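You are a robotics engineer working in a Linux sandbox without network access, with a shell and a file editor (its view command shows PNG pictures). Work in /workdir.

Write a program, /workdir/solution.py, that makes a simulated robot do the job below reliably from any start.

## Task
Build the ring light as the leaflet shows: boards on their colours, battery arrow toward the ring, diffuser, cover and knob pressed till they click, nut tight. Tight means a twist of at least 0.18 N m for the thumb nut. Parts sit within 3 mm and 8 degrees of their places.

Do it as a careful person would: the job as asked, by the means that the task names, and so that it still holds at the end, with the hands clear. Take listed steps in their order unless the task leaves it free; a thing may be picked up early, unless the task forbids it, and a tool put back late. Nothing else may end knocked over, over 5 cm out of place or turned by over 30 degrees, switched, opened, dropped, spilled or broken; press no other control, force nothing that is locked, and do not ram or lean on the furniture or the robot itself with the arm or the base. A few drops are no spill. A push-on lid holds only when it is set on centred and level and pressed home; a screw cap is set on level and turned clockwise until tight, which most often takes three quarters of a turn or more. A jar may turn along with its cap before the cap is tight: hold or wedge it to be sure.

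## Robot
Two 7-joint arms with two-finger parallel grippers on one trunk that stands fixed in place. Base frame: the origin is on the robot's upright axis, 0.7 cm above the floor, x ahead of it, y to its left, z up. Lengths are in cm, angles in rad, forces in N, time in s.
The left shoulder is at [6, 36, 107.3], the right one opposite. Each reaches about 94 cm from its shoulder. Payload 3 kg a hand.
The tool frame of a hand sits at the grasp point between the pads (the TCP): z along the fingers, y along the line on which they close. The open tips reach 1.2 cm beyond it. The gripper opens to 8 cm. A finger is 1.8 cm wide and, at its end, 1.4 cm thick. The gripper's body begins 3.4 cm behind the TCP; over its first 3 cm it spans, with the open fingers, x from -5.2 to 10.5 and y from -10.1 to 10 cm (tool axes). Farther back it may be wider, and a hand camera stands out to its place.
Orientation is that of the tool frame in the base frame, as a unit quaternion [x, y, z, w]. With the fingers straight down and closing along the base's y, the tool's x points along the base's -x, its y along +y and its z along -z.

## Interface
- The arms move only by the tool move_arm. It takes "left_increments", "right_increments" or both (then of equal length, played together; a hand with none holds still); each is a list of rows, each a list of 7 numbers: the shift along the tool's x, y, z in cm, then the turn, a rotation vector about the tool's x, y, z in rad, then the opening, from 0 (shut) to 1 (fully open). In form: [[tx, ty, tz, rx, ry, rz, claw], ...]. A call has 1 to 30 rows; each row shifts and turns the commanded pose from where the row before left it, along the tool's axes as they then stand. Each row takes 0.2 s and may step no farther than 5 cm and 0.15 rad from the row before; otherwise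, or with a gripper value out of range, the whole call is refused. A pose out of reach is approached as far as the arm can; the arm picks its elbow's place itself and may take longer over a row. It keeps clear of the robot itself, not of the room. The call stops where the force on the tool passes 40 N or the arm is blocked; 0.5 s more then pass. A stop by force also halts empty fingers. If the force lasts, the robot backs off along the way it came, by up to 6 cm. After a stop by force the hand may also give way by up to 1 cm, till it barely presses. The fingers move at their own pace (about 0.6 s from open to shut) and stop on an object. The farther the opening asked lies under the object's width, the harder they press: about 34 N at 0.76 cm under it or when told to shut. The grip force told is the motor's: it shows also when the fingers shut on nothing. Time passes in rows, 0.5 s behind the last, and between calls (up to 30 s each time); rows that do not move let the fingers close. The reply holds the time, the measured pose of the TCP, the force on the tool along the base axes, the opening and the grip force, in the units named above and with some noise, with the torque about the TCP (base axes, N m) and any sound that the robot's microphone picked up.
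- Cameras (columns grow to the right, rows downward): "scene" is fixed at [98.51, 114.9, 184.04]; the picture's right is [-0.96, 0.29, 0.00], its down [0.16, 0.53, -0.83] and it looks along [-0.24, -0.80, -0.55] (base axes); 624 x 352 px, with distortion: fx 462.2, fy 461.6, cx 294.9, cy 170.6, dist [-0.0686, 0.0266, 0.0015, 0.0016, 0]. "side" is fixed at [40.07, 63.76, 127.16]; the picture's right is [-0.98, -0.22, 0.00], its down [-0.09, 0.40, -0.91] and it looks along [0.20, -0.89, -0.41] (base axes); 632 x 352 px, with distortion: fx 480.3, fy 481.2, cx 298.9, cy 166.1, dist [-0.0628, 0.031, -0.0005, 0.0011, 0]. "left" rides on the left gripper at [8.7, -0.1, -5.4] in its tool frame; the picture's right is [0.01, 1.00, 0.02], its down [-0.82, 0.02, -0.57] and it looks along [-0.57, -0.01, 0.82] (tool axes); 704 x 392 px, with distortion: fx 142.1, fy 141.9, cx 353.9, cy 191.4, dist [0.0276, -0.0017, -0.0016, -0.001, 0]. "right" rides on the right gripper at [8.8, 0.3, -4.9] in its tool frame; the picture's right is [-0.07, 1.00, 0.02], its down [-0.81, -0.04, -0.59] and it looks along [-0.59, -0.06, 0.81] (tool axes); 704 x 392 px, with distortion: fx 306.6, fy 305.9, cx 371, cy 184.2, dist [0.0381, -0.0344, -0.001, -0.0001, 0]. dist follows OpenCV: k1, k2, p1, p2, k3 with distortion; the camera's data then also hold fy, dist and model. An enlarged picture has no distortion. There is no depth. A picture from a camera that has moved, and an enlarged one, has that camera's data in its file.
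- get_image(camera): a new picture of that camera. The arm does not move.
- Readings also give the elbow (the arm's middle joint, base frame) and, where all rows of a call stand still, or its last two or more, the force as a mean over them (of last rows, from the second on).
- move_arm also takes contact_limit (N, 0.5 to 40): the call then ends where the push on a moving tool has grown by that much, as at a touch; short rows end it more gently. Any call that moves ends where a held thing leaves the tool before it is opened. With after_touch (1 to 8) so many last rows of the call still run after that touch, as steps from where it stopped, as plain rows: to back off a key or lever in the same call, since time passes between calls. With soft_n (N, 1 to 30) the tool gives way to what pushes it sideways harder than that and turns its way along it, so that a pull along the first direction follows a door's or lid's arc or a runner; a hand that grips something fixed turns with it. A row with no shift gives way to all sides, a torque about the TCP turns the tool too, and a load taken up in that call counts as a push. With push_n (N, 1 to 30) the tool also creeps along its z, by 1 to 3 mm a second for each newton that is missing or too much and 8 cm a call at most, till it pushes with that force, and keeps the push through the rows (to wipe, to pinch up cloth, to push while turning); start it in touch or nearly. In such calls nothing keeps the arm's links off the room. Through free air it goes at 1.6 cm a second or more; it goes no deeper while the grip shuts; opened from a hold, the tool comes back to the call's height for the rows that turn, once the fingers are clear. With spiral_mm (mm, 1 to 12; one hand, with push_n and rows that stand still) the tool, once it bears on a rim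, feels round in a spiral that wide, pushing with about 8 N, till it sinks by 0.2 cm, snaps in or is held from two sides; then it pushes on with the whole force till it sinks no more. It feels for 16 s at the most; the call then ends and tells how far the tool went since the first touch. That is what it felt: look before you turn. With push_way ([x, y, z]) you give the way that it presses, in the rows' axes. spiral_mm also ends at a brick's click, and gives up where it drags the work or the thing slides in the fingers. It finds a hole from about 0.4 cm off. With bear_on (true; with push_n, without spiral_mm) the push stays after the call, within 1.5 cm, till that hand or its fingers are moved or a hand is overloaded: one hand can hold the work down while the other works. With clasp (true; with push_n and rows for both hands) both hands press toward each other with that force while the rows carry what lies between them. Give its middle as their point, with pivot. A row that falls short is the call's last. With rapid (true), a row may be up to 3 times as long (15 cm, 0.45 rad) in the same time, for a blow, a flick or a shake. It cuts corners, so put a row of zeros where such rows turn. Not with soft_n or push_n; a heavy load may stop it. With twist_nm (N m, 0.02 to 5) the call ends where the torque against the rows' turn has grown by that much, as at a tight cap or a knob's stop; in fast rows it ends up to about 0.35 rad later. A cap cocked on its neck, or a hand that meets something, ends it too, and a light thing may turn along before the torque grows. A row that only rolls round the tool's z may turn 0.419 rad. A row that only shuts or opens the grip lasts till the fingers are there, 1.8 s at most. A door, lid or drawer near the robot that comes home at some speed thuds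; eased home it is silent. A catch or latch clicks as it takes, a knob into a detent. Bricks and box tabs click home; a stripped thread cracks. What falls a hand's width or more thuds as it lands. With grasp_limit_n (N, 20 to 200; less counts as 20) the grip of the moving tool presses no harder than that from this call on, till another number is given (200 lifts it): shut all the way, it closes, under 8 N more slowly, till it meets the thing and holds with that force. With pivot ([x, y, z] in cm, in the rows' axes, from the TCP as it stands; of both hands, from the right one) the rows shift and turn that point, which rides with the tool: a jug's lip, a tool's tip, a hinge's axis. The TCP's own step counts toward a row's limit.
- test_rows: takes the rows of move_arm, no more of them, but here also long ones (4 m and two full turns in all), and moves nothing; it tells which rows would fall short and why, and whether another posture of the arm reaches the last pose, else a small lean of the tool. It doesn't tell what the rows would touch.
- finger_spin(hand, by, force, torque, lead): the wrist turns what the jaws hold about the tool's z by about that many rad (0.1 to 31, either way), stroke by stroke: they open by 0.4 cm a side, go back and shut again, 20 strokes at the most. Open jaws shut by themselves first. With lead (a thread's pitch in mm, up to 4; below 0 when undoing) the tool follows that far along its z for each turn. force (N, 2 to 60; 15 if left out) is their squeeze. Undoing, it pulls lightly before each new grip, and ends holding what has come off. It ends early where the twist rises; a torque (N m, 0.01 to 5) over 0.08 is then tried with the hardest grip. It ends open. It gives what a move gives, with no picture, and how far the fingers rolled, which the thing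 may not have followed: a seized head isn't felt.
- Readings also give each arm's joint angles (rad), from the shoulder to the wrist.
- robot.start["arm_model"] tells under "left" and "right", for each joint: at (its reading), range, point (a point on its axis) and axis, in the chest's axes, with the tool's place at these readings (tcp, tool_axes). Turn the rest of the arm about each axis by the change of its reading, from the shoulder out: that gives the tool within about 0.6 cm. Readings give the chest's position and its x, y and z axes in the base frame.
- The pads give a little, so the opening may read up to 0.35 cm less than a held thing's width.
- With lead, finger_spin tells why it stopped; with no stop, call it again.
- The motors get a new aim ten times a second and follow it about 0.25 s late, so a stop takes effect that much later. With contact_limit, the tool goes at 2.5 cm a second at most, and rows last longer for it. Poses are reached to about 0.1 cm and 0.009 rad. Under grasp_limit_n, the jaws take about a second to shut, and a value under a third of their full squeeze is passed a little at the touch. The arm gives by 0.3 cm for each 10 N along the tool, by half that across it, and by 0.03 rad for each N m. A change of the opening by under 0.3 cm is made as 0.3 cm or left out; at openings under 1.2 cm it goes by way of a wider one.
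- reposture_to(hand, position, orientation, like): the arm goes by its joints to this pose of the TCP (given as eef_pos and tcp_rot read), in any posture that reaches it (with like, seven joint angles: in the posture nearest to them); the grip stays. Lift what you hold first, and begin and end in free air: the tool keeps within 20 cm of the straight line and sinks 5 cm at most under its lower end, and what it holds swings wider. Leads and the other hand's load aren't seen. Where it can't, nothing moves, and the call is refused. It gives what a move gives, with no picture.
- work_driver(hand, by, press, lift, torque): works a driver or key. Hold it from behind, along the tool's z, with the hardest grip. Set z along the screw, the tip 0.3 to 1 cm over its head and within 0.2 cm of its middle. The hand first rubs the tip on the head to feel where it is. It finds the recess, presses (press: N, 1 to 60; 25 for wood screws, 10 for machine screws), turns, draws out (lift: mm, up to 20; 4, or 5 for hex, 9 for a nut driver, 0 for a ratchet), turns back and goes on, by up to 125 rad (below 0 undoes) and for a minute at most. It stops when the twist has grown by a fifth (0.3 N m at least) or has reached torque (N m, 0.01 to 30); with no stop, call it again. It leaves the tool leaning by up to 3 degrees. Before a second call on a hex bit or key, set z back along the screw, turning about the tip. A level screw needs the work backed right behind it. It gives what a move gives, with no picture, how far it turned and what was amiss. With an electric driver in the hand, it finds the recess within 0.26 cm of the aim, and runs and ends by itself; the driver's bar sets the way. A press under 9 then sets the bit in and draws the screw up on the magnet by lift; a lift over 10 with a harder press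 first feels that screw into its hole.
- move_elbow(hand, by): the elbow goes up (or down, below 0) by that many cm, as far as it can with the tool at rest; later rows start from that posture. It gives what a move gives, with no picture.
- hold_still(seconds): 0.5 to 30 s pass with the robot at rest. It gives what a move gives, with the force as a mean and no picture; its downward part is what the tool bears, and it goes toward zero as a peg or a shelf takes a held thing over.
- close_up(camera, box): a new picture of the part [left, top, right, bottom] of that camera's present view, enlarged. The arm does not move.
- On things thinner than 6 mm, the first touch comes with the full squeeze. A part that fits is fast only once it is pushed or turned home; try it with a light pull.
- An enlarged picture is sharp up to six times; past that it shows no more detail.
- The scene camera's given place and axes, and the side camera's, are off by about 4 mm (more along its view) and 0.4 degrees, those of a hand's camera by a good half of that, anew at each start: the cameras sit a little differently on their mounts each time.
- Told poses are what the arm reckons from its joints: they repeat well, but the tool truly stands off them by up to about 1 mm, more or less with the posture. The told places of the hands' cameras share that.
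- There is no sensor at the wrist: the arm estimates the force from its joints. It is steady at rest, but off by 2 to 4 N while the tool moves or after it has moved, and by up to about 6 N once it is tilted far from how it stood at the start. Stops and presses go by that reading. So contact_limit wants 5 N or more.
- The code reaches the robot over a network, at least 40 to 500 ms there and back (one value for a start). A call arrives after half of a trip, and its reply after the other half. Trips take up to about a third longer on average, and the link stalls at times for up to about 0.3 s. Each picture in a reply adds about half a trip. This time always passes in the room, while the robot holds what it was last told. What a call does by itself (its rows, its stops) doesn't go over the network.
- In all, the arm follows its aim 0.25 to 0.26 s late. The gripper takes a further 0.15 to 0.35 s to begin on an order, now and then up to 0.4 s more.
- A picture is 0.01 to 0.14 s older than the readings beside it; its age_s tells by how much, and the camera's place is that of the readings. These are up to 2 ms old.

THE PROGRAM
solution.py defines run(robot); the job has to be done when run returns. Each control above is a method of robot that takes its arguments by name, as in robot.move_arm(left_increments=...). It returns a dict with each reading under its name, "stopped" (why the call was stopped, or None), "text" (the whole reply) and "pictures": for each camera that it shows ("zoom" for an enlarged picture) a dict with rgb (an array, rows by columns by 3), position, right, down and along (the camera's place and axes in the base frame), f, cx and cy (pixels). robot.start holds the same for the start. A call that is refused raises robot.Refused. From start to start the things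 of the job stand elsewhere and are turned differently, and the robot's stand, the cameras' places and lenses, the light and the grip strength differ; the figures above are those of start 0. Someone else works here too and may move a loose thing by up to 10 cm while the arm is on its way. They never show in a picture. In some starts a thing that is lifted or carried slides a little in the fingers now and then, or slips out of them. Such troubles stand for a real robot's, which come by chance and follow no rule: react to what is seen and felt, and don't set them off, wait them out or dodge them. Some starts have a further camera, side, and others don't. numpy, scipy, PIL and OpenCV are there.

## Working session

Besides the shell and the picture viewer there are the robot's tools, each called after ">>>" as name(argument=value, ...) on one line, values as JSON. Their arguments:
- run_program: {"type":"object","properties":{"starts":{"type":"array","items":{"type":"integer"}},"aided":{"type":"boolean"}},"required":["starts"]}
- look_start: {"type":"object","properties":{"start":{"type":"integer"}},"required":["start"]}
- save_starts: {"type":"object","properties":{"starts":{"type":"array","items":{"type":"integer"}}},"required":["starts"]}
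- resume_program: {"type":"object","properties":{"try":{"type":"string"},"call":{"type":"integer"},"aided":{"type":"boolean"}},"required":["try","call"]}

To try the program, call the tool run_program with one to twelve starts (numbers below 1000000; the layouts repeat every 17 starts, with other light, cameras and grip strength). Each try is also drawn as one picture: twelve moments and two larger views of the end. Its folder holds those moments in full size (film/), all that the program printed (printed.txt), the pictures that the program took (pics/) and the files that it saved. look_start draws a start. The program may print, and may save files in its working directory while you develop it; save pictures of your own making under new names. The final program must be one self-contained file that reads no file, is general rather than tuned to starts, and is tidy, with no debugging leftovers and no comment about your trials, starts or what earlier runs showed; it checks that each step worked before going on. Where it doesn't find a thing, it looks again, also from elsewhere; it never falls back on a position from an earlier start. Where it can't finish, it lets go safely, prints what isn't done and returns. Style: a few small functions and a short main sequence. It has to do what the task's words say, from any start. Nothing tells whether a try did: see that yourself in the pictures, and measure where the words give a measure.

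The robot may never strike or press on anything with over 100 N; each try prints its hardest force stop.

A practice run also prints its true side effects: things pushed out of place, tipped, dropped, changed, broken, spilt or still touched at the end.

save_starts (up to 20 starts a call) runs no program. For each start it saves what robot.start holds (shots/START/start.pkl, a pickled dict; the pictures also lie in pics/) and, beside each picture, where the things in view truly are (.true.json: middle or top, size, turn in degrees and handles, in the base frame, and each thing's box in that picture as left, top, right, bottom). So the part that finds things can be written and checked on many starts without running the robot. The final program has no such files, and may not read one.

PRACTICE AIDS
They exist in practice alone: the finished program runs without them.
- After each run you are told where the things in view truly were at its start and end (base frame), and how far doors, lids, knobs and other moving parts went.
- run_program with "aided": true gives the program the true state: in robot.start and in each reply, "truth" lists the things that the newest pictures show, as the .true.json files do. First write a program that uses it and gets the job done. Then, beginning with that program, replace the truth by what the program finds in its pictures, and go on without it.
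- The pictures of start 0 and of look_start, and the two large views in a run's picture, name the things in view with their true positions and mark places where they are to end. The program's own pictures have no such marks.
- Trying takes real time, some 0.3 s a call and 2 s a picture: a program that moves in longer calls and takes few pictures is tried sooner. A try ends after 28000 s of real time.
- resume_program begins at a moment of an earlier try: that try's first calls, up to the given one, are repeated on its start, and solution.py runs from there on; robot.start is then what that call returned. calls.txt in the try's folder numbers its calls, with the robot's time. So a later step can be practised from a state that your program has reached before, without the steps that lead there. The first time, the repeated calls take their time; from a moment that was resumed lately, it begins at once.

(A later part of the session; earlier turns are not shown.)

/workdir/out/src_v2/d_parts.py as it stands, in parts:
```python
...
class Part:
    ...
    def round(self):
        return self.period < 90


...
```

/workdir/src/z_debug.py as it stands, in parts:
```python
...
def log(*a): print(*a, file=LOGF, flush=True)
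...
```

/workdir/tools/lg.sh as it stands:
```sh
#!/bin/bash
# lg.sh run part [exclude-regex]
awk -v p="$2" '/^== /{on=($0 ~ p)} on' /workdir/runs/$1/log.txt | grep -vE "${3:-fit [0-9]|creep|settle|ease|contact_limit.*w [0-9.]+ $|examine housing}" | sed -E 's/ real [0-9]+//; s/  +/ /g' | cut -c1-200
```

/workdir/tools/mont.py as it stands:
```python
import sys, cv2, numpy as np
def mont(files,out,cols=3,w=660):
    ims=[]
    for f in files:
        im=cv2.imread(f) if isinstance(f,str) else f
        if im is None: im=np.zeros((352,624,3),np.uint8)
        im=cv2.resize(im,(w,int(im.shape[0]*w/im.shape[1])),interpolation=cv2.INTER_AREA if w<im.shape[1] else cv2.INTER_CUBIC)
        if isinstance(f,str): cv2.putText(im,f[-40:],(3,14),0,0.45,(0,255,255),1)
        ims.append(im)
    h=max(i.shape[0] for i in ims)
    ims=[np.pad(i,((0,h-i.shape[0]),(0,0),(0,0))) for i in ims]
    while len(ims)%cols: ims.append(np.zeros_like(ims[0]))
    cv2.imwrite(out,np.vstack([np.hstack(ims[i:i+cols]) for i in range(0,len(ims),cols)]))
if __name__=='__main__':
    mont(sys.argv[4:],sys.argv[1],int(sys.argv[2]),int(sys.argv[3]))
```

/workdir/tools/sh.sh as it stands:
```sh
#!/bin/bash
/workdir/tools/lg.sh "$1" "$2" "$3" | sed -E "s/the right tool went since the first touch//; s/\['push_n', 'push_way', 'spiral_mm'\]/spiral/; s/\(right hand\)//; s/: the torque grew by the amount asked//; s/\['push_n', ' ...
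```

```bash
cd /workdir && awk '/^== /{n++} n>=5 && n<=6' runs/026_start198/log.txt | grep -vE "settle|check_grip v1 dof0" | sed -E 's/ real [0-9]+//; s/  +/ /g' | cut -c1-150 | sed -n 14,62p; grep -B3 -A3 "heard: pop" runs/026_start198/log.txt | tail -7 | cut -c1-170; cd runs/026_start198; python3 ../../tools/mont.py /tmp/m.png 3 640 f135.jpg f166.jpg f168.jpg f187.jpg f195.jpg f199.jpg
```

```text
 fit 176 track v1 dof2 q0.89 n374 mm [ 0. -1.1 -0. ] deg [-0. 0. -0.]
 fit 177 track v2 dof2 q0.85 n838 mm [ 0. 0.6 -0. ] deg [-0. 0. -0.]
 move [] ['contact_limit'] 1 F [1.1 0.6 1.1] tcp [68.15 6.75 77.18] tw 35 Mz 0.12 w 5.15 
 fit 178 track v1 dof2 q0.77 n200 mm [ 0.9 -3.6 -0. ] deg [-0. 0. 0.]
 fit 179 track v1 dof2 q0.83 n196 mm [ 0.8 -3.8 -0. ] deg [-0. 0. -0.]
 fit 180 track v1 dof2 q0.84 n195 mm [ 0.8 -3.9 -0. ] deg [-0. 0. -0.]
 fit 181 track v1 dof2 q0.84 n196 mm [-0.1 -0.3 -0. ] deg [-0. 0. -0.]
 fit 182 pick v1 dof4 q0.98 n199 mm [-1.5 -0.2 1. ] deg [ 0. -0.6 -0. ]
 picked w 3.85 F 32
 set_in twist 45 stretch 55.9 call 306 t=454
 fit 184 check_grip v1 dof4 q0.93 n207 mm [-0. 0.3 0.5] deg [ 0. -0. 0.]
 fit 185 check_grip v1 dof4 q0.93 n212 mm [-0. 0.3 0.5] deg [ 0. -0. 0.]
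 fit 186 check_grip v1 dof4 q0.93 n208 mm [0. 0.3 0.5] deg [ 0. -0. 0.]
 fit 187 track v1 dof3 q0.59 n271 mm [-0.1 -1.2 -0. ] deg [-0. -0. 0.]
 fit 188 track v1 dof3 q0.58 n271 mm [-0.1 -1.3 -0. ] deg [-0. -0. 0.]
 fit 189 track v1 dof3 q0.56 n271 mm [ 0. -1.4 -0. ] deg [-0. 0. 0.3]
 fit 190 track v1 dof3 q0.58 n271 mm [ 0. -0.1 -0. ] deg [-0. -0. -0.]
 fit 192 check_grip v1 dof4 q0.92 n197 mm [ 0.1 -0.3 -0.7] deg [ 0. -0.1 0. ]
 fit 193 check_grip v1 dof4 q0.91 n196 mm [ 0.2 -0.3 -0.7] deg [ 0. -0.1 0. ]
 fit 194 check_grip v1 dof4 q0.92 n195 mm [ 0.2 -0.3 -0.7] deg [ 0. -0.1 0. ]
 fit 195 track v1 dof3 q0.64 n277 mm [ 0.1 -0.3 -0. ] deg [-0. 0. -0.1]
 fit 196 track v1 dof3 q0.64 n278 mm [ 0.2 -0.3 -0. ] deg [-0. 0. -0.2]
 fit 197 track v1 dof3 q0.64 n275 mm [ 0.2 -0.3 -0. ] deg [-0. 0. -0.2]
 fit 198 track v2 dof3 q0.60 n552 mm [-0. 0.1 -0. ] deg [-0. 0. -0.]
 bear [8] [] 7 F [-1.4 -1.5 8.2] rel [0.06 -0.11 0.19 y-0.2 t0.5] 
 ease [] [] 2 F [ 0.3 -0.4 1.3] rel [-0.01 -0.09 0.18 y-0.1 t0.3] 
 fit 199 examine v2 dof4 q0.87 n1153 mm [-1.4 -0.3 -0.3] deg [ 0. 0. -0.]
 examine housing [74.75 -14.86 75.42 y-102.3 t0.0] -> True [74.75 -14.71 75.42 y-102.3 t0.0] call 333 t=486
 fit 200 examine v2 dof3 q0.93 n1080 mm [-0.3 2.5 -1.5] deg [-0. -0. 0.]
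 examine diffuser [74.75 -14.95 76.54 y2.6 t0.3] -> True [74.71 -14.70 76.39 y2.6 t0.3] call 337 t=493
 seat_taken 0 [-0.01 -0.05 0.03 y104.9 t0.3]
 press call 337 t=493
 bear [12] [] 4 F [-1.3 -0.4 11.2] tcp [ 75.49 -11.41 79.66] tw 13 Mz 0.09 w 7.95 
 bear [18] [] 3 F [-5.1 -1.9 17.6] tcp [ 75.53 -11.43 79.62] tw 13 Mz 0.03 w 7.95 
 bear [24] [] 2 F [-5.1 -3.1 22.7] tcp [ 75.53 -11.43 79.61] tw 13 Mz 0.03 w 7.95 
 bear [29] [] 2 F [-7.9 -4.1 28. ] tcp [ 75.53 -11.43 79.6 ] tw 13 Mz 0.03 w 7.95 
 move [] [] 1 F [-7.3 -4.9 31. ] tcp [ 75.51 -11.39 79.54] tw 13 Mz 0.00 w 7.95 heard: snap
 bear [33] [] 3 F [-5.7 -3. 32.1] tcp [ 75.51 -11.39 79.54] tw 13 Mz -0.03 w 7.95 
 move [] [] 1 F [-0.3 -0.4 3.4] tcp [ 75.29 -11.47 79.69] tw 13 Mz 0.15 w 7.95 heard: pop
 ease [] [] 4 F [-0.3 -0.4 3.4] tcp [ 75.29 -11.47 79.69] tw 13 Mz 0.15 w 7.95 heard: pop
 pressed 
== battery call 363 t=516
 fit 201 examine v2 dof4 q0.95 n2335 mm [-0.1 -0.2 0.5] deg [0. 0. 0.]
 examine housing [74.75 -14.71 75.42 y-102.3 t0.0] -> True [74.73 -14.70 75.42 y-102.3 t0.0] call 367 t=523
 fit 202 examine v2 dof4 q0.79 n795 mm [ 0.7 0.3 -1.2] deg [0. 0. 0.3]
 fit 203 examine v2 dof4 q0.40 n795 mm [-1.2 -0.5 -2. ] deg [-0. -0. -1.1]
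 fit 204 examine v2 dof4 q0.79 n795 mm [ 0.7 0.3 -1.2] deg [0. 0. 0.3]
 fit 205 examine v2 dof4 q0.30 n832 mm [-0.6 -2.7 -1.9] deg [ 0. -0. -17.8]
 fit 206 examine v2 dof4 q0.17 n741 mm [ -2.6 -10.2 -2.4] deg [ 0. 0. 18.2]
    move [] [] 1 F [-7.3 -4.9 31. ] tcp [ 75.51 -11.39  79.54] tw 13 Mz 0.00 w 7.95 heard: snap
    bear [33] [] 3 F [-5.7 -3.  32.1] tcp [ 75.51 -11.39  79.54] tw 13 Mz -0.03 w 7.95 
    move [] [] 1 F [-0.3 -0.4  3.4] tcp [ 75.29 -11.47  79.69] tw 13 Mz 0.15 w 7.95 heard: pop
    ease [] [] 4 F [-0.3 -0.4  3.4] tcp [ 75.29 -11.47  79.69] tw 13 Mz 0.15 w 7.95 heard: pop
  pressed 
== battery call 363 t=516 real 633
      fit 201 examine v2 dof4 q0.95 n2335 mm [-0.1 -0.2  0.5] deg [0. 0. 0.]
```

View /tmp/m.png

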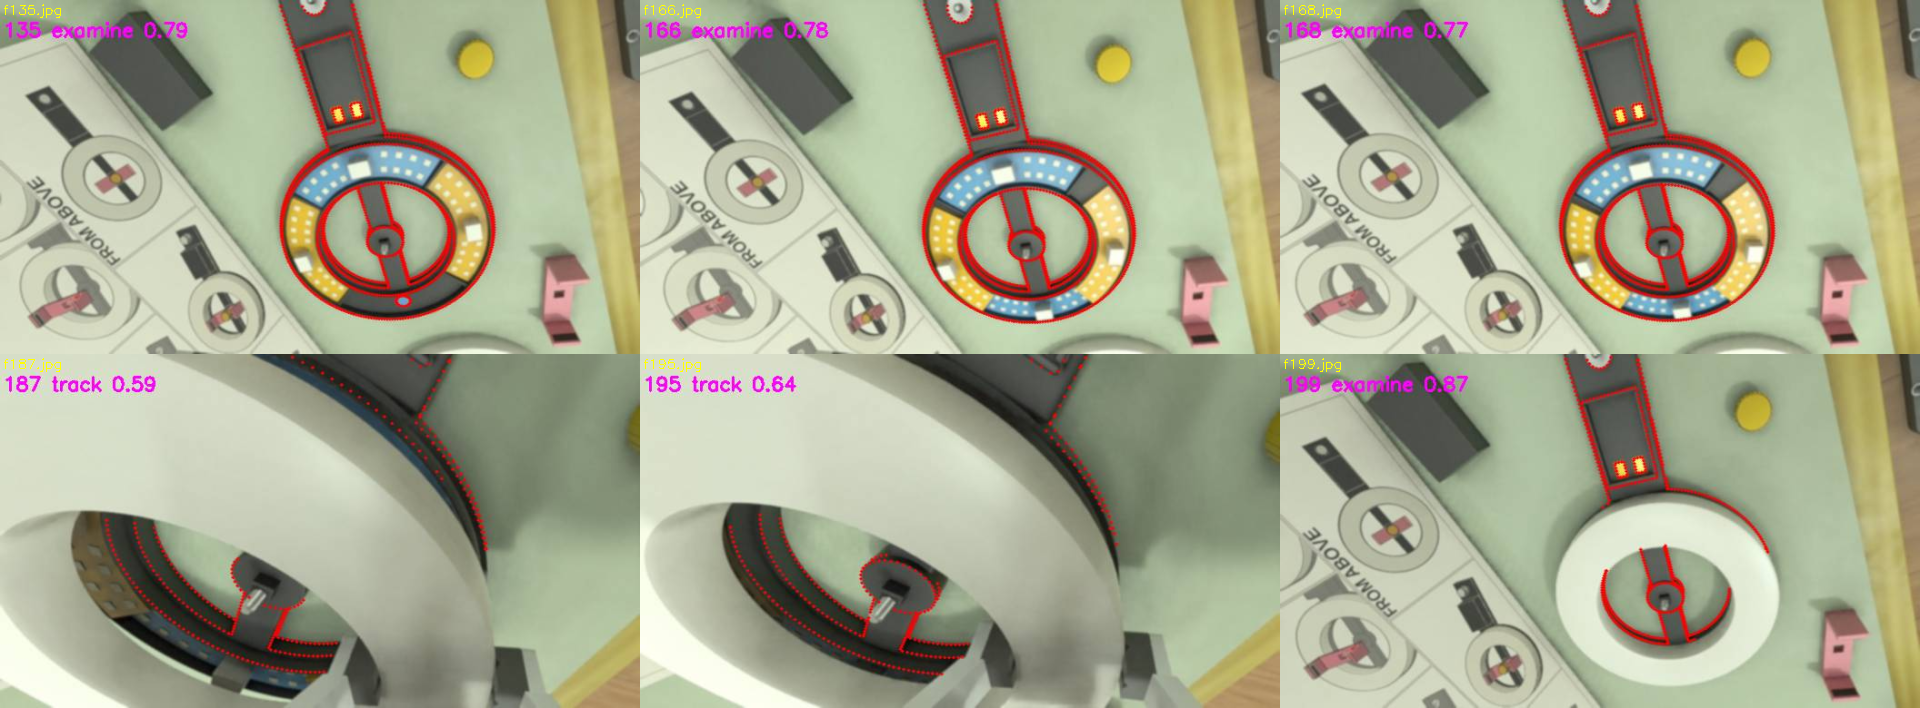

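```bash
cd /workdir && grep -A4 "fit 165 " runs/026_start198/log.txt | cut -c1-170; sed -n 255,282p runs/026_start198/calls.txt | tr '\n' ';'; cd runs/026_start198; ls pics | sed -n 58,72p | tr '\n' ' '; python3 ../../tools/mont.py /tmp/m.png 2 800 f157.jpg f165.jpg f167.jpg f161.jpg
```

```text
      fit 165 track v2 dof3 q0.59 n699 mm [ 0.5 -0.1 -0. ] deg [ 0. -0. -0.]
    settle 6 [0.33 0.14 0.1 ]
    bear [8] [] 6 F [-3.6  1.   7. ] rel [0.08 -0.00 -0.04 y0.1 t0.2] 
    ease [] [] 2 F [ 1.1  0.7 -0.2] rel [0.06 0.01 -0.04 y0.1 t0.2] 
      fit 166 examine v2 dof4 q0.78 n2197 mm [-4.5 -0.9 -0.5] deg [-0.   0.  -0.7]
255 391.4 s close_up;256 391.9 s close_up;257 393.4 s move_arm;258 393.5 s close_up;259 394.1 s close_up;260 395.4 s move_arm;261 396.2 s move_arm;262 397.0 s move_arm;263 397.8 s move_arm;264 398.6 s move_arm;265 399.3 s move_arm;266 400.1 s move_arm;267 400.9 s move_arm;268 401.7 s move_arm;269 402.5 s move_arm;270 403.3 s move_arm;271 404.1 s move_arm;272 404.9 s move_arm;273 405.7 s move_arm;274 406.5 s move_arm;275 407.3 s move_arm;276 408.8 s move_arm;277 410.3 s move_arm;278 414.8 s move_arm;279 414.9 s close_up;280 418.3 s move_arm;281 418.4 s close_up;282 421.9 s move_arm;105_zoom.png 107_zoom.json 107_zoom.png 109_zoom.json 109_zoom.png 112_zoom.json 112_zoom.png 114_zoom.json 114_zoom.png 116_zoom.json 116_zoom.png 119_zoom.json 119_zoom.png 128_zoom.json 128_zoom.png 
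```

View /tmp/m.png

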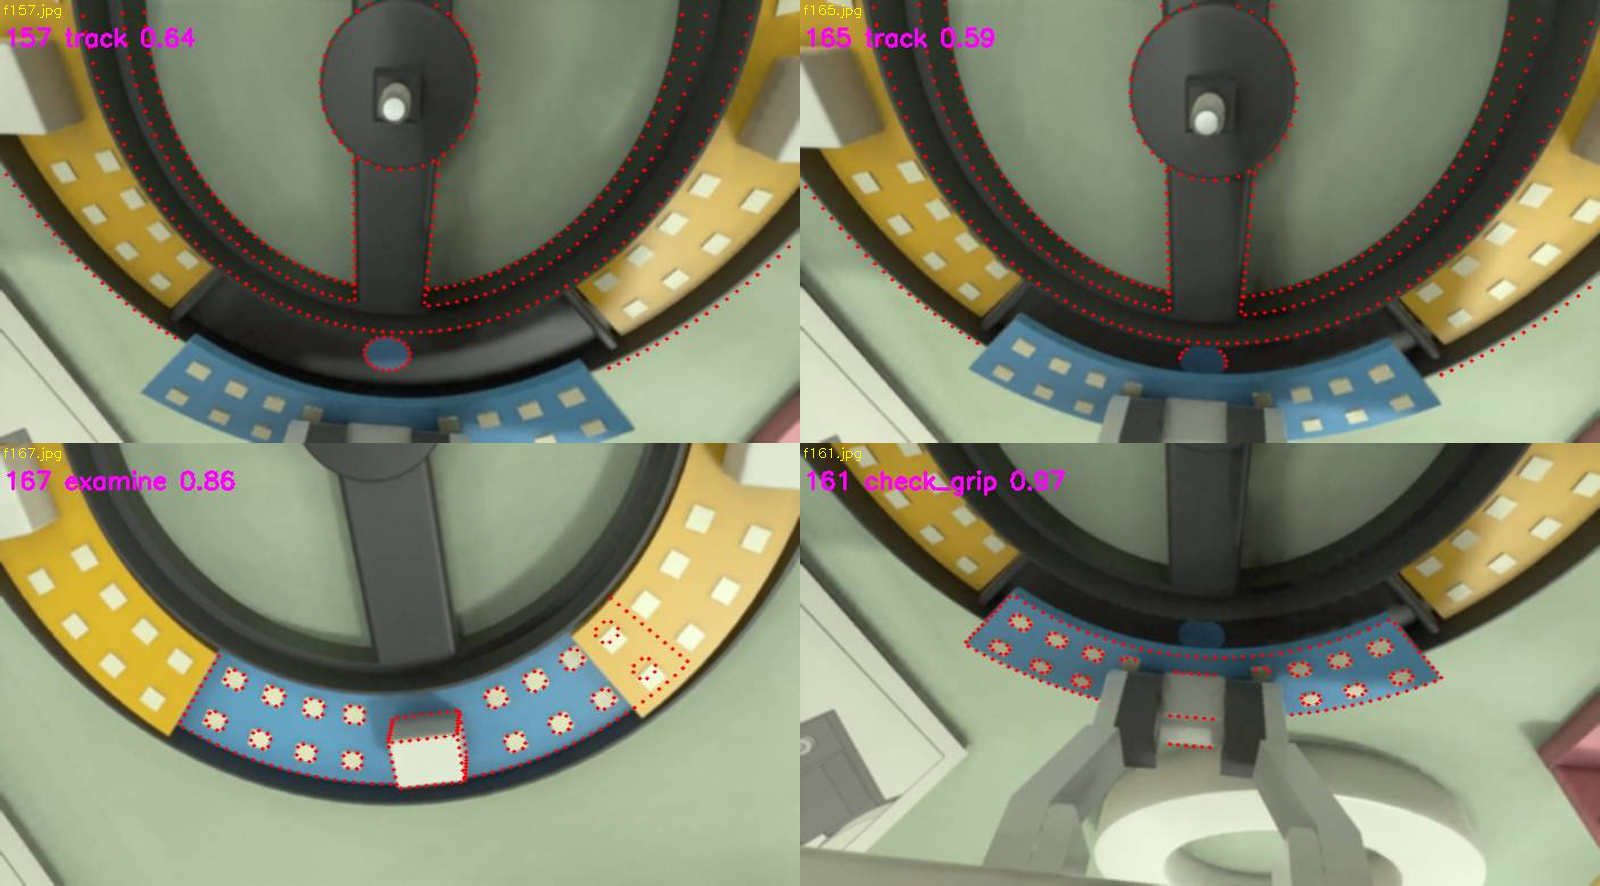

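```bash
cd /workdir && cat > tools/jolts.py <<'E'
import sys,glob,re,numpy as np
for r in sys.argv[1:]:
  for f in sorted(glob.glob('/workdir/runs/%s_start*/log.txt'%r)):
    o=[];last=None;pend=None;s=0
    for l in open(f):
        if l.startswith('== '): part=l.split(' call')[0].split()[-1]
        if l.startswith('  cal'): s=float(l.split(' s ')[1].split()[0])
        if l.startswith('  pick '): pitch=l.split('pitch ')[1].split()[0]
        if l.startswith('  set_in'): pend=part
        m=re.match(r'  examine housing .* True \[(\S+) (\S+) \S+ y(\S+)',l)
        if m:
            p=np.array(list(map(float,m.groups())))
            if pend and last is not None:
                d=p-last
                if np.hypot(*d[:2])>.09 or abs(d[2])>.5: o.append('%s(p%s) %.1fmm %.1fdeg'%(pend,pitch,10*np.hypot(*d[:2]),d[2]))
            last=p;pend=None
    print(f.split('/')[-2],'%.2f'%s,'; '.join(o))
E
python3 tools/jolts.py 022 023 024 026 | sort -k2,2 | cut -c1-200
```

```text
023_start175 0.92 nut(p-0) 1.1mm 0.2deg
026_start311 0.92 diffuser(p-0) 1.0mm -0.4deg; cover(p-0) 1.9mm -1.7deg; nut(p-0) 1.3mm 0.3deg
022_start11 0.93 diffuser(p-0) 15.6mm 4.0deg; nut(p-0) 7.6mm 1.5deg
022_start14 0.93 battery(p-0) 6.2mm -0.1deg
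023_start178 0.93 nut(p-0) 1.0mm 0.2deg
024_start195 0.93 board(p-0) 1.1mm 0.4deg; board(p-18) 1.5mm 0.0deg; diffuser(p-0) 1.1mm -0.3deg
024_start199 0.93 nut(p-0) 1.0mm 0.3deg
024_start201 0.93 
026_start201 0.93 diffuser(p-0) 1.1mm 0.0deg
024_start198 0.94 knob(p-10) 9.0mm -3.7deg
026_start198 0.94 board(p-0) 2.8mm -1.0deg
022_start10 0.95 diffuser(p-0) 9.8mm 4.6deg; nut(p-0) 1.0mm 0.1deg
023_start180 0.95 board(p22) 1.0mm 0.1deg
023_start174 0.96 
026_start310 0.96 
022_start16 0.97 diffuser(p-0) 1.4mm -0.2deg
023_start176 0.97 
024_start193 0.97 
024_start203 0.97 board(p-18) 1.2mm 0.2deg
026_start312 0.97 cover(p-18) 2.8mm -0.4deg; nut(p-0) 1.0mm 0.0deg; knob(p-18) 0.1mm 1.0deg
022_start9 0.98 diffuser(p-0) 16.7mm 0.9deg
023_start179 0.98 nut(p-0) 0.9mm 0.2deg
024_start196 0.98 
023_start171 1.03 
026_start307 1.03 diffuser(p-0) 1.1mm 0.0deg
022_start15 1.04 
024_start202 1.04 
022_start13 1.05 nut(p-0) 7.2mm 1.4deg
026_start306 1.05 battery(p-0) 0.2mm -0.7deg; nut(p-0) 2.2mm 0.3deg
022_start7 1.06 diffuser(p-0) 0.9mm -0.3deg
023_start170 1.06 cover(p-0) 64.4mm -2.5deg
024_start187 1.06 nut(p-0) 1.1mm 0.2deg
024_start194 1.06 nut(p-0) 1.4mm 0.1deg
026_start194 1.06 
026_start308 1.06 
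023_start172 1.07 
024_start189 1.07 nut(p-0) 1.8mm -0.2deg
023_start173 1.08 
024_start190 1.08 
026_start309 1.08 
```

```bash
cd /workdir && cat > src/x_exp5.py <<'E'

def run(robot):
    def show(tag, r):
        T = robot.get_image(camera='right').get('truth', [])
        print(tag, np.round(r['right_eef_pos'], 2), r['right_ft_force'], r['right_gripper_width'], r['right_grip_force'], [(t['name'][:6], t['centre'], t['foot_top_z'], t['yaw']) for t in T if 'housing' in t['name'] or 'light board' in t['name']], r.get('stopped'), 'heard' in r['text'])
    r = robot.start; show('start', r); w = (r['right_gripper_width']+.6)/8
    show('open', robot.move_arm(right_increments=[[0]*6+[w]]))
    for k in range(5): show('up', robot.move_arm(right_increments=[[0, 0, -.9, 0, 0, 0, w]]))
E
cat src/[a-h]_*.py src/x_exp5.py > solution.py
```

```text
(no output)
```

>>> resume_program(try="026_start198", call=275, aided=true)

```text
start 198: the program ran to its end; ended at 414 s after 13 calls; force stops 0; side effects: none; picture: runs/027_start198/film.png
truly, at the start (base frame, cm): ring light housing middle [73.7, -20.7, 77.0], turned -101.0 degrees; yellow light board middle [68.8, -53.8, 76.2], turned 93.0 degrees; blue light board middle [61.3, -53.6, 76.2], turned 96.0 degrees; yellow light board middle [76.7, -53.6, 76.2], turned 76.0 degrees; blue light board middle [85.0, -51.2, 76.2], turned 133.0 degrees; battery pack middle [62.4, -37.2, 76.4], turned -128.0 degrees; phone cradle middle [61.7, -1.9, 77.3], turned -15.0 degrees; battery cover middle [84.2, -35.7, 76.6], turned 96.0 degrees; diffuser ring middle [75.2, 10.4, 76.5], turned 137.0 degrees; thumb nut middle [62.6, -26.2, 76.1], turned 38.0 degrees; dimmer knob middle [83.5, -42.4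, 76.2], turned -25.0 degrees; green backdrop board middle [82.4, -20.5, 75.0], turned -91.0 degrees; ring light leaflet middle [98.1, -20.6, 88.5], turned -91.0 degrees; pair of orange shorts middle [71.7, 44.3, 94.4], its own corners (two of the hem, then the upper outer ends) [[67.6, 45.4, 91.2], [67.8, 33.5, 91.2], [78.6, 32.3, 91.5], [81.4, 46.4, 91.3]], the middle of its top edge [73.8, 36.6, 91.2], 18% lying open
truly, at the end (base frame, cm): ring light housing middle [73.5, -20.4, 77.0], turned -102.0 degrees; yellow light board middle [81.8, -15.7, 77.4], turned -98.0 degrees; blue light board middle [73.3, -21.6, 77.2], turned 169.0 degrees; yellow light board middle [68.3, -11.7, 77.5], turned 64.0 degrees; blue light board middle [76.2, -7.8, 77.2], turned -12.0 degrees; battery pack middle [62.4, -37.3, 76.4], turned -128.0 degrees; phone cradle middle [61.7, -1.9, 77.3], turned -15.0 degrees; battery cover middle [84.2, -35.8, 76.6], turned 96.0 degrees; diffuser ring middle [75.2, 10.4, 76.5], turned 137.0 degrees; thumb nut middle [62.6, -26.2, 76.1], turned 37.0 degrees; dimmer knob middle [83.6, -42.4, 76.2], turned -25.0 degrees; green backdrop board middle [82.5, -20.5, 75.0], turned -91.0 degrees; ring light leaflet middle [98.2, -20.7, 88.5], turned -91.0 degrees; pair of orange shorts middle [71.7, 44.3, 94.4], its own corners (two of the hem, then the upper outer ends) [[67.6, 45.4, 91.2], [67.8, 33.5, 91.2], [78.6, 32.3, 91.5], [81.4, 46.4, 91.3]], the middle of its top edge [73.8, 36.6, 91.2], 18% lying open; stem sleeve middle [72.8, -11.0, 43.3], turned -91.0 degrees; plywood slice middle [81.0, -0.4, 42.5], turned -91.0 degrees
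start [76.32 -7.27 77.93] [0.3, 1.2, 0.2] 1.6 32.5 [('ring l', [73.5, -20.4, 77.0], [75.4, 78.5], -102.0), ('yellow', [81.8, -15.7, 77.4], [76.2, 78.7], -98.0), ('blue l', [73.3, -21.6, 77.2], [76.4, 78.0], 169.0), ('yellow', [68.3, -11.7, 77.5], [76.2, 78.8], 64.0), ('blue l', [76.2, -7.8, 77.2], [76.4, 78.1], -12.0)] None False
open [76.32 -7.27 77.94] [-0.6, 0.3, -0.6] 2.2 0.1 [('ring l', [73.5, -20.4, 77.0], [75.4, 78.5], -102.0), ('yellow', [81.8, -15.7, 77.4], [76.2, 78.7], -98.0), ('blue l', [73.3, -21.6, 77.2], [76.4, 78.0], 169.0), ('yellow', [68.3, -11.7, 77.5], [76.2, 78.8], 64.0), ('blue l', [76.2, -7.8, 77.2], [76.4, 78.0], -12.0)] None False
up [76.25 -7.33 78.77] [-0.6, 0.3, -2.5] 2.2 0.0 [('ring l', [73.5, -20.4, 77.0], [75.4, 78.5], -102.0), ('yellow', [81.8, -15.7, 77.4], [76.2, 78.7], -98.0), ('blue l', [73.3, -21.6, 77.2], [76.4, 78.0], 169.0), ('yellow', [68.3, -11.7, 77.5], [76.2, 78.8], 64.0), ('blue l', [76.2, -7.8, 77.2], [76.4, 78.0], -12.0)] None False
up [76.28 -7.37 79.65] [-0.2, -0.1, -2.1] 2.2 0.0 [('ring l', [73.5, -20.4, 77.0], [75.4, 78.5], -102.0), ('yellow', [81.8, -15.7, 77.4], [76.2, 78.7], -98.0), ('blue l', [73.3, -21.6, 77.2], [76.4, 78.0], 169.0), ('yellow', [68.3, -11.7, 77.5], [76.2, 78.8], 64.0), ('blue l', [76.2, -7.8, 77.2], [76.4, 78.0], -12.0)] None False
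up [76.28 -7.33 80.6 ] [-0.6, 0.0, -2.8] 2.2 0.1 [('ring l', [73.5, -20.4, 77.0], [75.4, 78.5], -102.0), ('yellow', [81.8, -15.7, 77.4], [76.2, 78.7], -98.0), ('blue l', [73.3, -21.6, 77.2], [76.4, 78.0], 169.0), ('yellow', [68.3, -11.7, 77.5], [76.2, 78.8], 64.0), ('blue l', [76.2, -7.8, 77.2], [76.4, 78.0], -12.0)] None False
up [76.29 -7.33 81.45] [-1.4, 0.1, -1.5] 2.2 0.0 [('ring l', [73.5, -20.4, 77.0], [75.4, 78.5], -102.0), ('yellow', [81.8, -15.7, 77.4], [76.2, 78.7], -98.0), ('blue l', [73.3, -21.6, 77.2], [76.4, 78.0], 169.0), ('yellow', [68.3, -11.7, 77.5], [76.2, 78.8], 64.0), ('blue l', [76.2, -7.8, 77.2], [76.4, 78.0], -12.0)] None False
up [76.27 -7.33 82.43] [-0.7, 0.2, -1.4] 2.2 0.2 [('ring l', [73.5, -20.4, 77.0], [75.4, 78.5], -102.0), ('yellow', [81.8, -15.7, 77.4], [76.2, 78.7], -98.0), ('blue l', [73.3, -21.6, 77.2], [76.4, 78.0], 169.0), ('yellow', [68.3, -11.7, 77.5], [76.2, 78.8], 64.0), ('blue l', [76.2, -7.8, 77.2], [76.4, 78.0], -12.0)] None False
```

```bash
cd /workdir && cat > src/x_exp5.py <<'E'

def run(robot):
    def show(tag, r):
        T = robot.get_image(camera='right').get('truth', [])
        print(tag, np.round(r['right_eef_pos'], 2), r['right_ft_force'], r['right_moment'], [(t['name'][:2], t['centre'][:2], t['foot_top_z'], t['yaw']) for t in T if 'housing' in t['name'] or 'light board' in t['name'] and t['centre'][1] > -18], 'heard' in r['text'])
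    r = robot.start; show('start', r)
    for k in range(7): show('dn', robot.move_arm(right_increments=[[0, 0, .25 if k == 0 else .26, 0, 0, 0, 0]]))
E
cat src/[a-h]_*.py src/x_exp5.py > solution.py
```

```text
(no output)
```

>>> resume_program(try="026_start198", call=266, aided=true)

```text
start 198: the program ran to its end; ended at 407 s after 15 calls; force stops 0; side effects: ring arc4 is still touched; picture: runs/028_start198/film.png
truly, at the start (base frame, cm): ring light housing middle [73.7, -20.7, 77.0], turned -101.0 degrees; yellow light board middle [68.8, -53.8, 76.2], turned 93.0 degrees; blue light board middle [61.3, -53.6, 76.2], turned 96.0 degrees; yellow light board middle [76.7, -53.6, 76.2], turned 76.0 degrees; blue light board middle [85.0, -51.2, 76.2], turned 133.0 degrees; battery pack middle [62.4, -37.2, 76.4], turned -128.0 degrees; phone cradle middle [61.7, -1.9, 77.3], turned -15.0 degrees; battery cover middle [84.2, -35.7, 76.6], turned 96.0 degrees; diffuser ring middle [75.2, 10.4, 76.5], turned 137.0 degrees; thumb nut middle [62.6, -26.2, 76.1], turned 38.0 degrees; dimmer knob middle [83.5, -42.4, 76.2], turned -25.0 degrees; green backdrop board middle [82.4, -20.5, 75.0], turned -91.0 degrees; ring light leaflet middle [98.1, -20.6, 88.5], turned -91.0 degrees; pair of orange shorts middle [71.7, 44.3, 94.4], its own corners (two of the hem, then the upper outer ends) [[67.6, 45.4, 91.2], [67.8, 33.5, 91.2], [78.6, 32.3, 91.5], [81.4, 46.4, 91.3]], the middle of its top edge [73.8, 36.6, 91.2], 18% lying open
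truly, at the end (base frame, cm): ring light housing middle [73.7, -20.7, 77.0], turned -101.0 degrees; yellow light board middle [81.7, -16.3, 77.2], turned -101.0 degrees; blue light board middle [73.5, -21.9, 77.2], turned 169.0 degrees; yellow light board middle [67.9, -13.6, 77.2], turned 79.0 degrees; blue light board middle [76.2, -8.0, 77.2], turned -12.0 degrees; battery pack middle [62.4, -37.2, 76.4], turned -128.0 degrees; phone cradle middle [61.7, -1.9, 77.3], turned -15.0 degrees; battery cover middle [84.2, -35.7, 76.6], turned 96.0 degrees; diffuser ring middle [75.2, 10.4, 76.5], turned 137.0 degrees; thumb nut middle [62.6, -26.2, 76.1], turned 38.0 degrees; dimmer knob middle [83.5, -42.4, 76.2], turned -25.0 degrees; green backdrop board middle [82.4, -20.5, 75.0], turned -91.0 degrees; ring light leaflet middle [98.2, -20.6, 88.5], turned -91.0 degrees; stem sleeve middle [72.8, -11.0, 43.3], turned -91.0 degrees; plywood slice middle [81.0, -0.4, 42.5], turned -91.0 degrees; pair of orange shorts middle [71.7, 44.3, 94.4], its own corners (two of the hem, then the upper outer ends) [[67.6, 45.4, 91.2], [67.8, 33.5, 91.2], [78.6, 32.3, 91.5], [81.4, 46.4, 91.3]], the middle of its top edge [73.8, 36.6, 91.2], 18% lying open
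start [76.28 -7.37 79.34] [-0.8, 0.6, 0.0] [-0.25, -0.07, 0.09] [('ri', [73.7, -20.7], [75.4, 78.5], -101.0), ('ye', [81.7, -16.3], [76.4, 78.0], -101.0), ('ye', [67.9, -13.6], [76.4, 78.0], 79.0), ('bl', [76.1, -8.0], [77.7, 79.3], -12.0)] False
dn [76.26 -7.38 79.15] [-0.8, 0.4, 0.3] [0.05, -0.19, 0.16] [('ri', [73.7, -20.7], [75.4, 78.5], -101.0), ('ye', [81.7, -16.3], [76.4, 78.0], -101.0), ('ye', [67.9, -13.6], [76.4, 78.0], 79.0), ('bl', [76.1, -8.0], [77.5, 79.1], -12.0)] False
dn [76.27 -7.36 78.9 ] [-0.6, 0.6, 0.6] [-0.09, 0.03, 0.22] [('ri', [73.7, -20.7], [75.4, 78.5], -101.0), ('ye', [81.7, -16.3], [76.4, 78.0], -101.0), ('ye', [67.9, -13.6], [76.4, 78.0], 79.0), ('bl', [76.1, -8.0], [77.3, 78.9], -12.0)] False
dn [76.28 -7.39 78.66] [-0.8, 0.4, 0.3] [-0.05, 0.0, 0.16] [('ri', [73.7, -20.7], [75.4, 78.5], -101.0), ('ye', [81.7, -16.3], [76.4, 78.0], -101.0), ('ye', [67.9, -13.6], [76.4, 78.0], 79.0), ('bl', [76.1, -8.0], [77.0, 78.7], -12.0)] False
dn [76.28 -7.37 78.34] [-0.4, 0.5, 0.1] [-0.04, -0.05, 0.13] [('ri', [73.7, -20.7], [75.4, 78.5], -101.0), ('ye', [81.7, -16.3], [76.4, 78.0], -101.0), ('ye', [67.9, -13.6], [76.4, 78.0], 79.0), ('bl', [76.1, -8.0], [76.7, 78.4], -12.0)] False
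dn [76.3  -7.37 78.07] [-0.5, 0.0, 0.1] [-0.03, -0.02, 0.1] [('ri', [73.7, -20.7], [75.4, 78.5], -101.0), ('ye', [81.7, -16.3], [76.4, 78.0], -101.0), ('ye', [67.9, -13.6], [76.4, 78.0], 79.0), ('bl', [76.1, -8.0], [76.5, 78.1], -12.0)] False
dn [76.3  -7.36 77.97] [-3.3, -0.4, 4.5] [-0.12, -0.13, 0.05] [('ri', [73.7, -20.7], [75.4, 78.5], -101.0), ('ye', [81.7, -16.3], [76.4, 78.0], -101.0), ('ye', [67.9, -13.6], [76.4, 78.0], 79.0), ('bl', [76.2, -8.0], [76.4, 78.0], -12.0)] False
dn [76.31 -7.35 77.96] [-2.3, -1.5, 7.4] [0.04, 0.22, 0.13] [('ri', [73.7, -20.7], [75.4, 78.5], -101.0), ('ye', [81.7, -16.3], [76.4, 78.0], -101.0), ('ye', [67.9, -13.6], [76.4, 78.0], 79.0), ('bl', [76.2, -8.0], [76.4, 78.0], -12.0)] False
```

```bash
cd /workdir; tools/sh.sh 026_start201 knob | head -12;  tools/lg.sh 026_start310 battery "settle|ease|track|stock" | head -50 | cut -c1-170; python3 tools/mont.py /tmp/m.png 2 900 $(ls runs/026_start201/f[0-9]*.jpg | sort -V | tail -1) runs/026_start310/film/$(ls runs/026_start310/film | tail -1); ls runs/026_start310/film
```

```text
== knob
 ex knob True [84.73 -40.84 75.98 y5.0 t0.0]
 seat_taken None [8.03 7.07 -1.40 y82.3 t0.0]
 pick knob pitch -10 w 2.05 open 3.25 h 1.76 twist -36 stretch 67.4
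 picked w 1.91 F 38
 set_in twist 57 stretch 63.2
 move 1 F [ 0. -1.2 0.5] rel [-0.74 -0.60 2.85 y-10.3 t0.1] stopped in row 13 : the held thing left the tool
 TROUBLE in set_in stopped in row 13 : the held thing left the tool; the commanded pose is now th
 free_hand w 0.00
 ex knob False [77.42 -35.58 80.13 y92.4 t0.1]
 survey 0
 stock knob[78.36 -38.26 76.11 y5.0 t0.0]
== battery call 330 t=506
 fit 182 examine v2 dof4 q0.96 n2356 mm [-0.1 0.1 -0.4] deg [0. 0. 0.2]
 examine housing [71.57 -20.32 74.81 y-85.6 t0.0] -> True [71.58 -20.30 74.81 y-85.5 t0.0] call 334 t=515
 fit 183 examine v2 dof4 q0.89 n832 mm [ 0.4 -0.1 -0.1] deg [0. 0. 0.5]
 fit 184 examine v2 dof4 q0.42 n832 mm [ 0.4 -0.5 -1.3] deg [0. 0. 0.4]
 examine battery [60.46 -42.83 74.68 y-153.7 t0.0] -> True [60.42 -42.84 74.81 y-153.2 t0.0] call 338 t=523
 seat_taken None [7.23 -13.48 -1.00 y-67.7 t0.0]
 pick battery pitch -0 w 3.45 open 4.65 h 2.25 twist -11 stretch 47.0 call 338 t=523
 move [] ['contact_limit'] 1 F [-1.3 0.4 2.2] tcp [ 60.28 -42.89 77.08] tw -11 Mz -0.14 w 4.65 
 fit 197 pick v1 dof4 q0.92 n325 mm [ 0.8 0. -0.5] deg [ 0. -0. -0.]
 picked w 3.39 F 32
 set_in twist 49 stretch 58.5 call 351 t=538
 move [] [] 1 F [-1. -1.3 1.7] rel [0.06 -0.95 2.80 y-0.9 t0.2] stopped in row 14 (right hand): the held thing left the tool
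 TROUBLE in set_in stopped in row 14 (right hand): the held thing left the tool; the commanded pose is now th
 free_hand w 2.08 call 353 t=543
 set_down [67.50 -40.00 74.81 y-86.3 t0.0] call 353 t=543
 fit 198 check_grip v1 dof0 q0.10 n165 mm [-0. -0. -0.] deg [ 0. -0. 0.]
 fit 199 check_grip v1 dof4 q0.28 n165 mm [-0.6 0.3 -1.8] deg [-0. 2.1 0. ]
 fit 200 check_grip v1 dof4 q0.30 n177 mm [ 2.7 0.5 -4.4] deg [ 0. 1.8 -0. ]
 fit 201 check_grip v1 dof4 q0.39 n120 mm [-6.9 -0.7 -1.2] deg [-0. 1.9 0. ]
 TROUBLE in check_grip the battery has slipped
 move [] [] 1 F [-0.8 -0.7 1.6] tcp [ 67.84 -40.09 79.22] tw 53 Mz -0.10 w 0.00 stops so far: 1, the hardest at 49 N | stopped in row 1 (right hand): the force on the too
 TROUBLE in set_down stopped in row 1 (right hand): the force on the tool passed its limit at 49 N (the reading
 fit 202 examine v2 dof4 q0.96 n2339 mm [ 0. -0. -0.2] deg [0. 0. 0.]
 examine housing [71.58 -20.30 74.81 y-85.5 t0.0] -> True [71.58 -20.31 74.81 y-85.4 t0.0] call 364 t=561
 fit 203 examine v2 dof4 q0.20 n832 mm [-10.1 3.5 -2.8] deg [ 0. -0. -0.4]
 fit 204 examine v2 dof4 q0.21 n832 mm [10.3 -2.2 -0.6] deg [ 0. 0. -1.4]
 fit 205 examine v2 dof4 q0.23 n832 mm [-15.2 3.2 -2.1] deg [ 0. -0. -0.6]
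 fit 206 examine v2 dof4 q0.15 n796 mm [ 9.7 18.1 -1. ] deg [ 0. -0. 9.9]
 fit 207 examine v2 dof4 q0.17 n832 mm [ 9.8 17.8 4.3] deg [ 0. -0. 13.5]
 fit 208 examine v2 dof4 q0.24 n832 mm [15.5 6.9 4.8] deg [ 0. 0. -0.9]
 fit 209 examine v2 dof4 q0.14 n829 mm [ 18.1 -11.1 -0.1] deg [ -0. -0. -12.8]
 fit 210 examine v2 dof4 q0.18 n800 mm [17. 9.4 -1.4] deg [-0. -0. 17.]
 fit 211 examine v2 dof4 q0.24 n832 mm [16.5 -1.3 1.8] deg [-0. -0. 0.7]
 fit 212 examine v2 dof4 q0.19 n832 mm [ 17.4 -16.9 -2.1] deg [ 0. -0. -16.8]
 fit 213 examine v2 dof4 q0.13 n752 mm [-18.2 -11.6 -1.1] deg [ 0. -0. -11.3]
 fit 214 examine v2 dof4 q0.22 n832 mm [-8.1 -8. 5. ] deg [ 0. -0. -3.2]
 fit 215 examine v2 dof4 q0.16 n831 mm [-14.4 9.5 -4.4] deg [ -0. -0. -14.2]
 fit 216 examine v2 dof4 q0.20 n797 mm [-17.1 -14.4 0.9] deg [ 0. -0. 17.4]
 fit 217 examine v2 dof4 q0.28 n832 mm [18.3 2.4 4.2] deg [ 0. -0. 2.1]
 fit 218 examine v2 dof6 q0.25 n726 mm [-10.8 8.6 -3.2] deg [ 15.7 -23.3 -6.5]
 fit 219 examine v2 dof6 q0.26 n677 mm [ 5.9 -10.8 -14.7] deg [-23.6 15.7 -5.1]
 fit 220 examine v2 dof6 q0.37 n795 mm [ 8.6 -8. -10.5] deg [-10.4 1.1 -0.4]
 examine battery [67.83 -40.03 76.97 y-86.3 t0.5] -> False [67.83 -40.03 76.97 y-86.3 t0.5] call 368 t=569
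 survey 0 call 368 t=569
 fit 221 build_in v5 dof4 q0.41 n1512 mm [ 0.4 -10.8 2.1] deg [ 0. -0. 4.2]
 fit 222 build_in v5 dof4 q0.31 n988 mm [ 5. 14.9 -9.5] deg [-0. 0. -1.8]
 fit 223 build_in v5 dof4 q0.31 n1280 mm [-1. 2.8 6.8] deg [ 0. 0. -1.4]
 fit 224 build_in v5 dof4 q0.22 n1445 mm [-1.4 10. 1.8] deg [ 0. -0. 8.5]
 fit 225 build_in v5 dof4 q0.12 n305 mm [11.2 -1.6 -0.7] deg [0. 0. 8.8]
00_0s.png
01_77s.png
02_157s.png
03_258s.png
04_403s.png
05_618s.png
06_1025s.png
07_1274s.png
08_1582s.png
09_1950s.png
10_2408s.png
11_2951s.png
```

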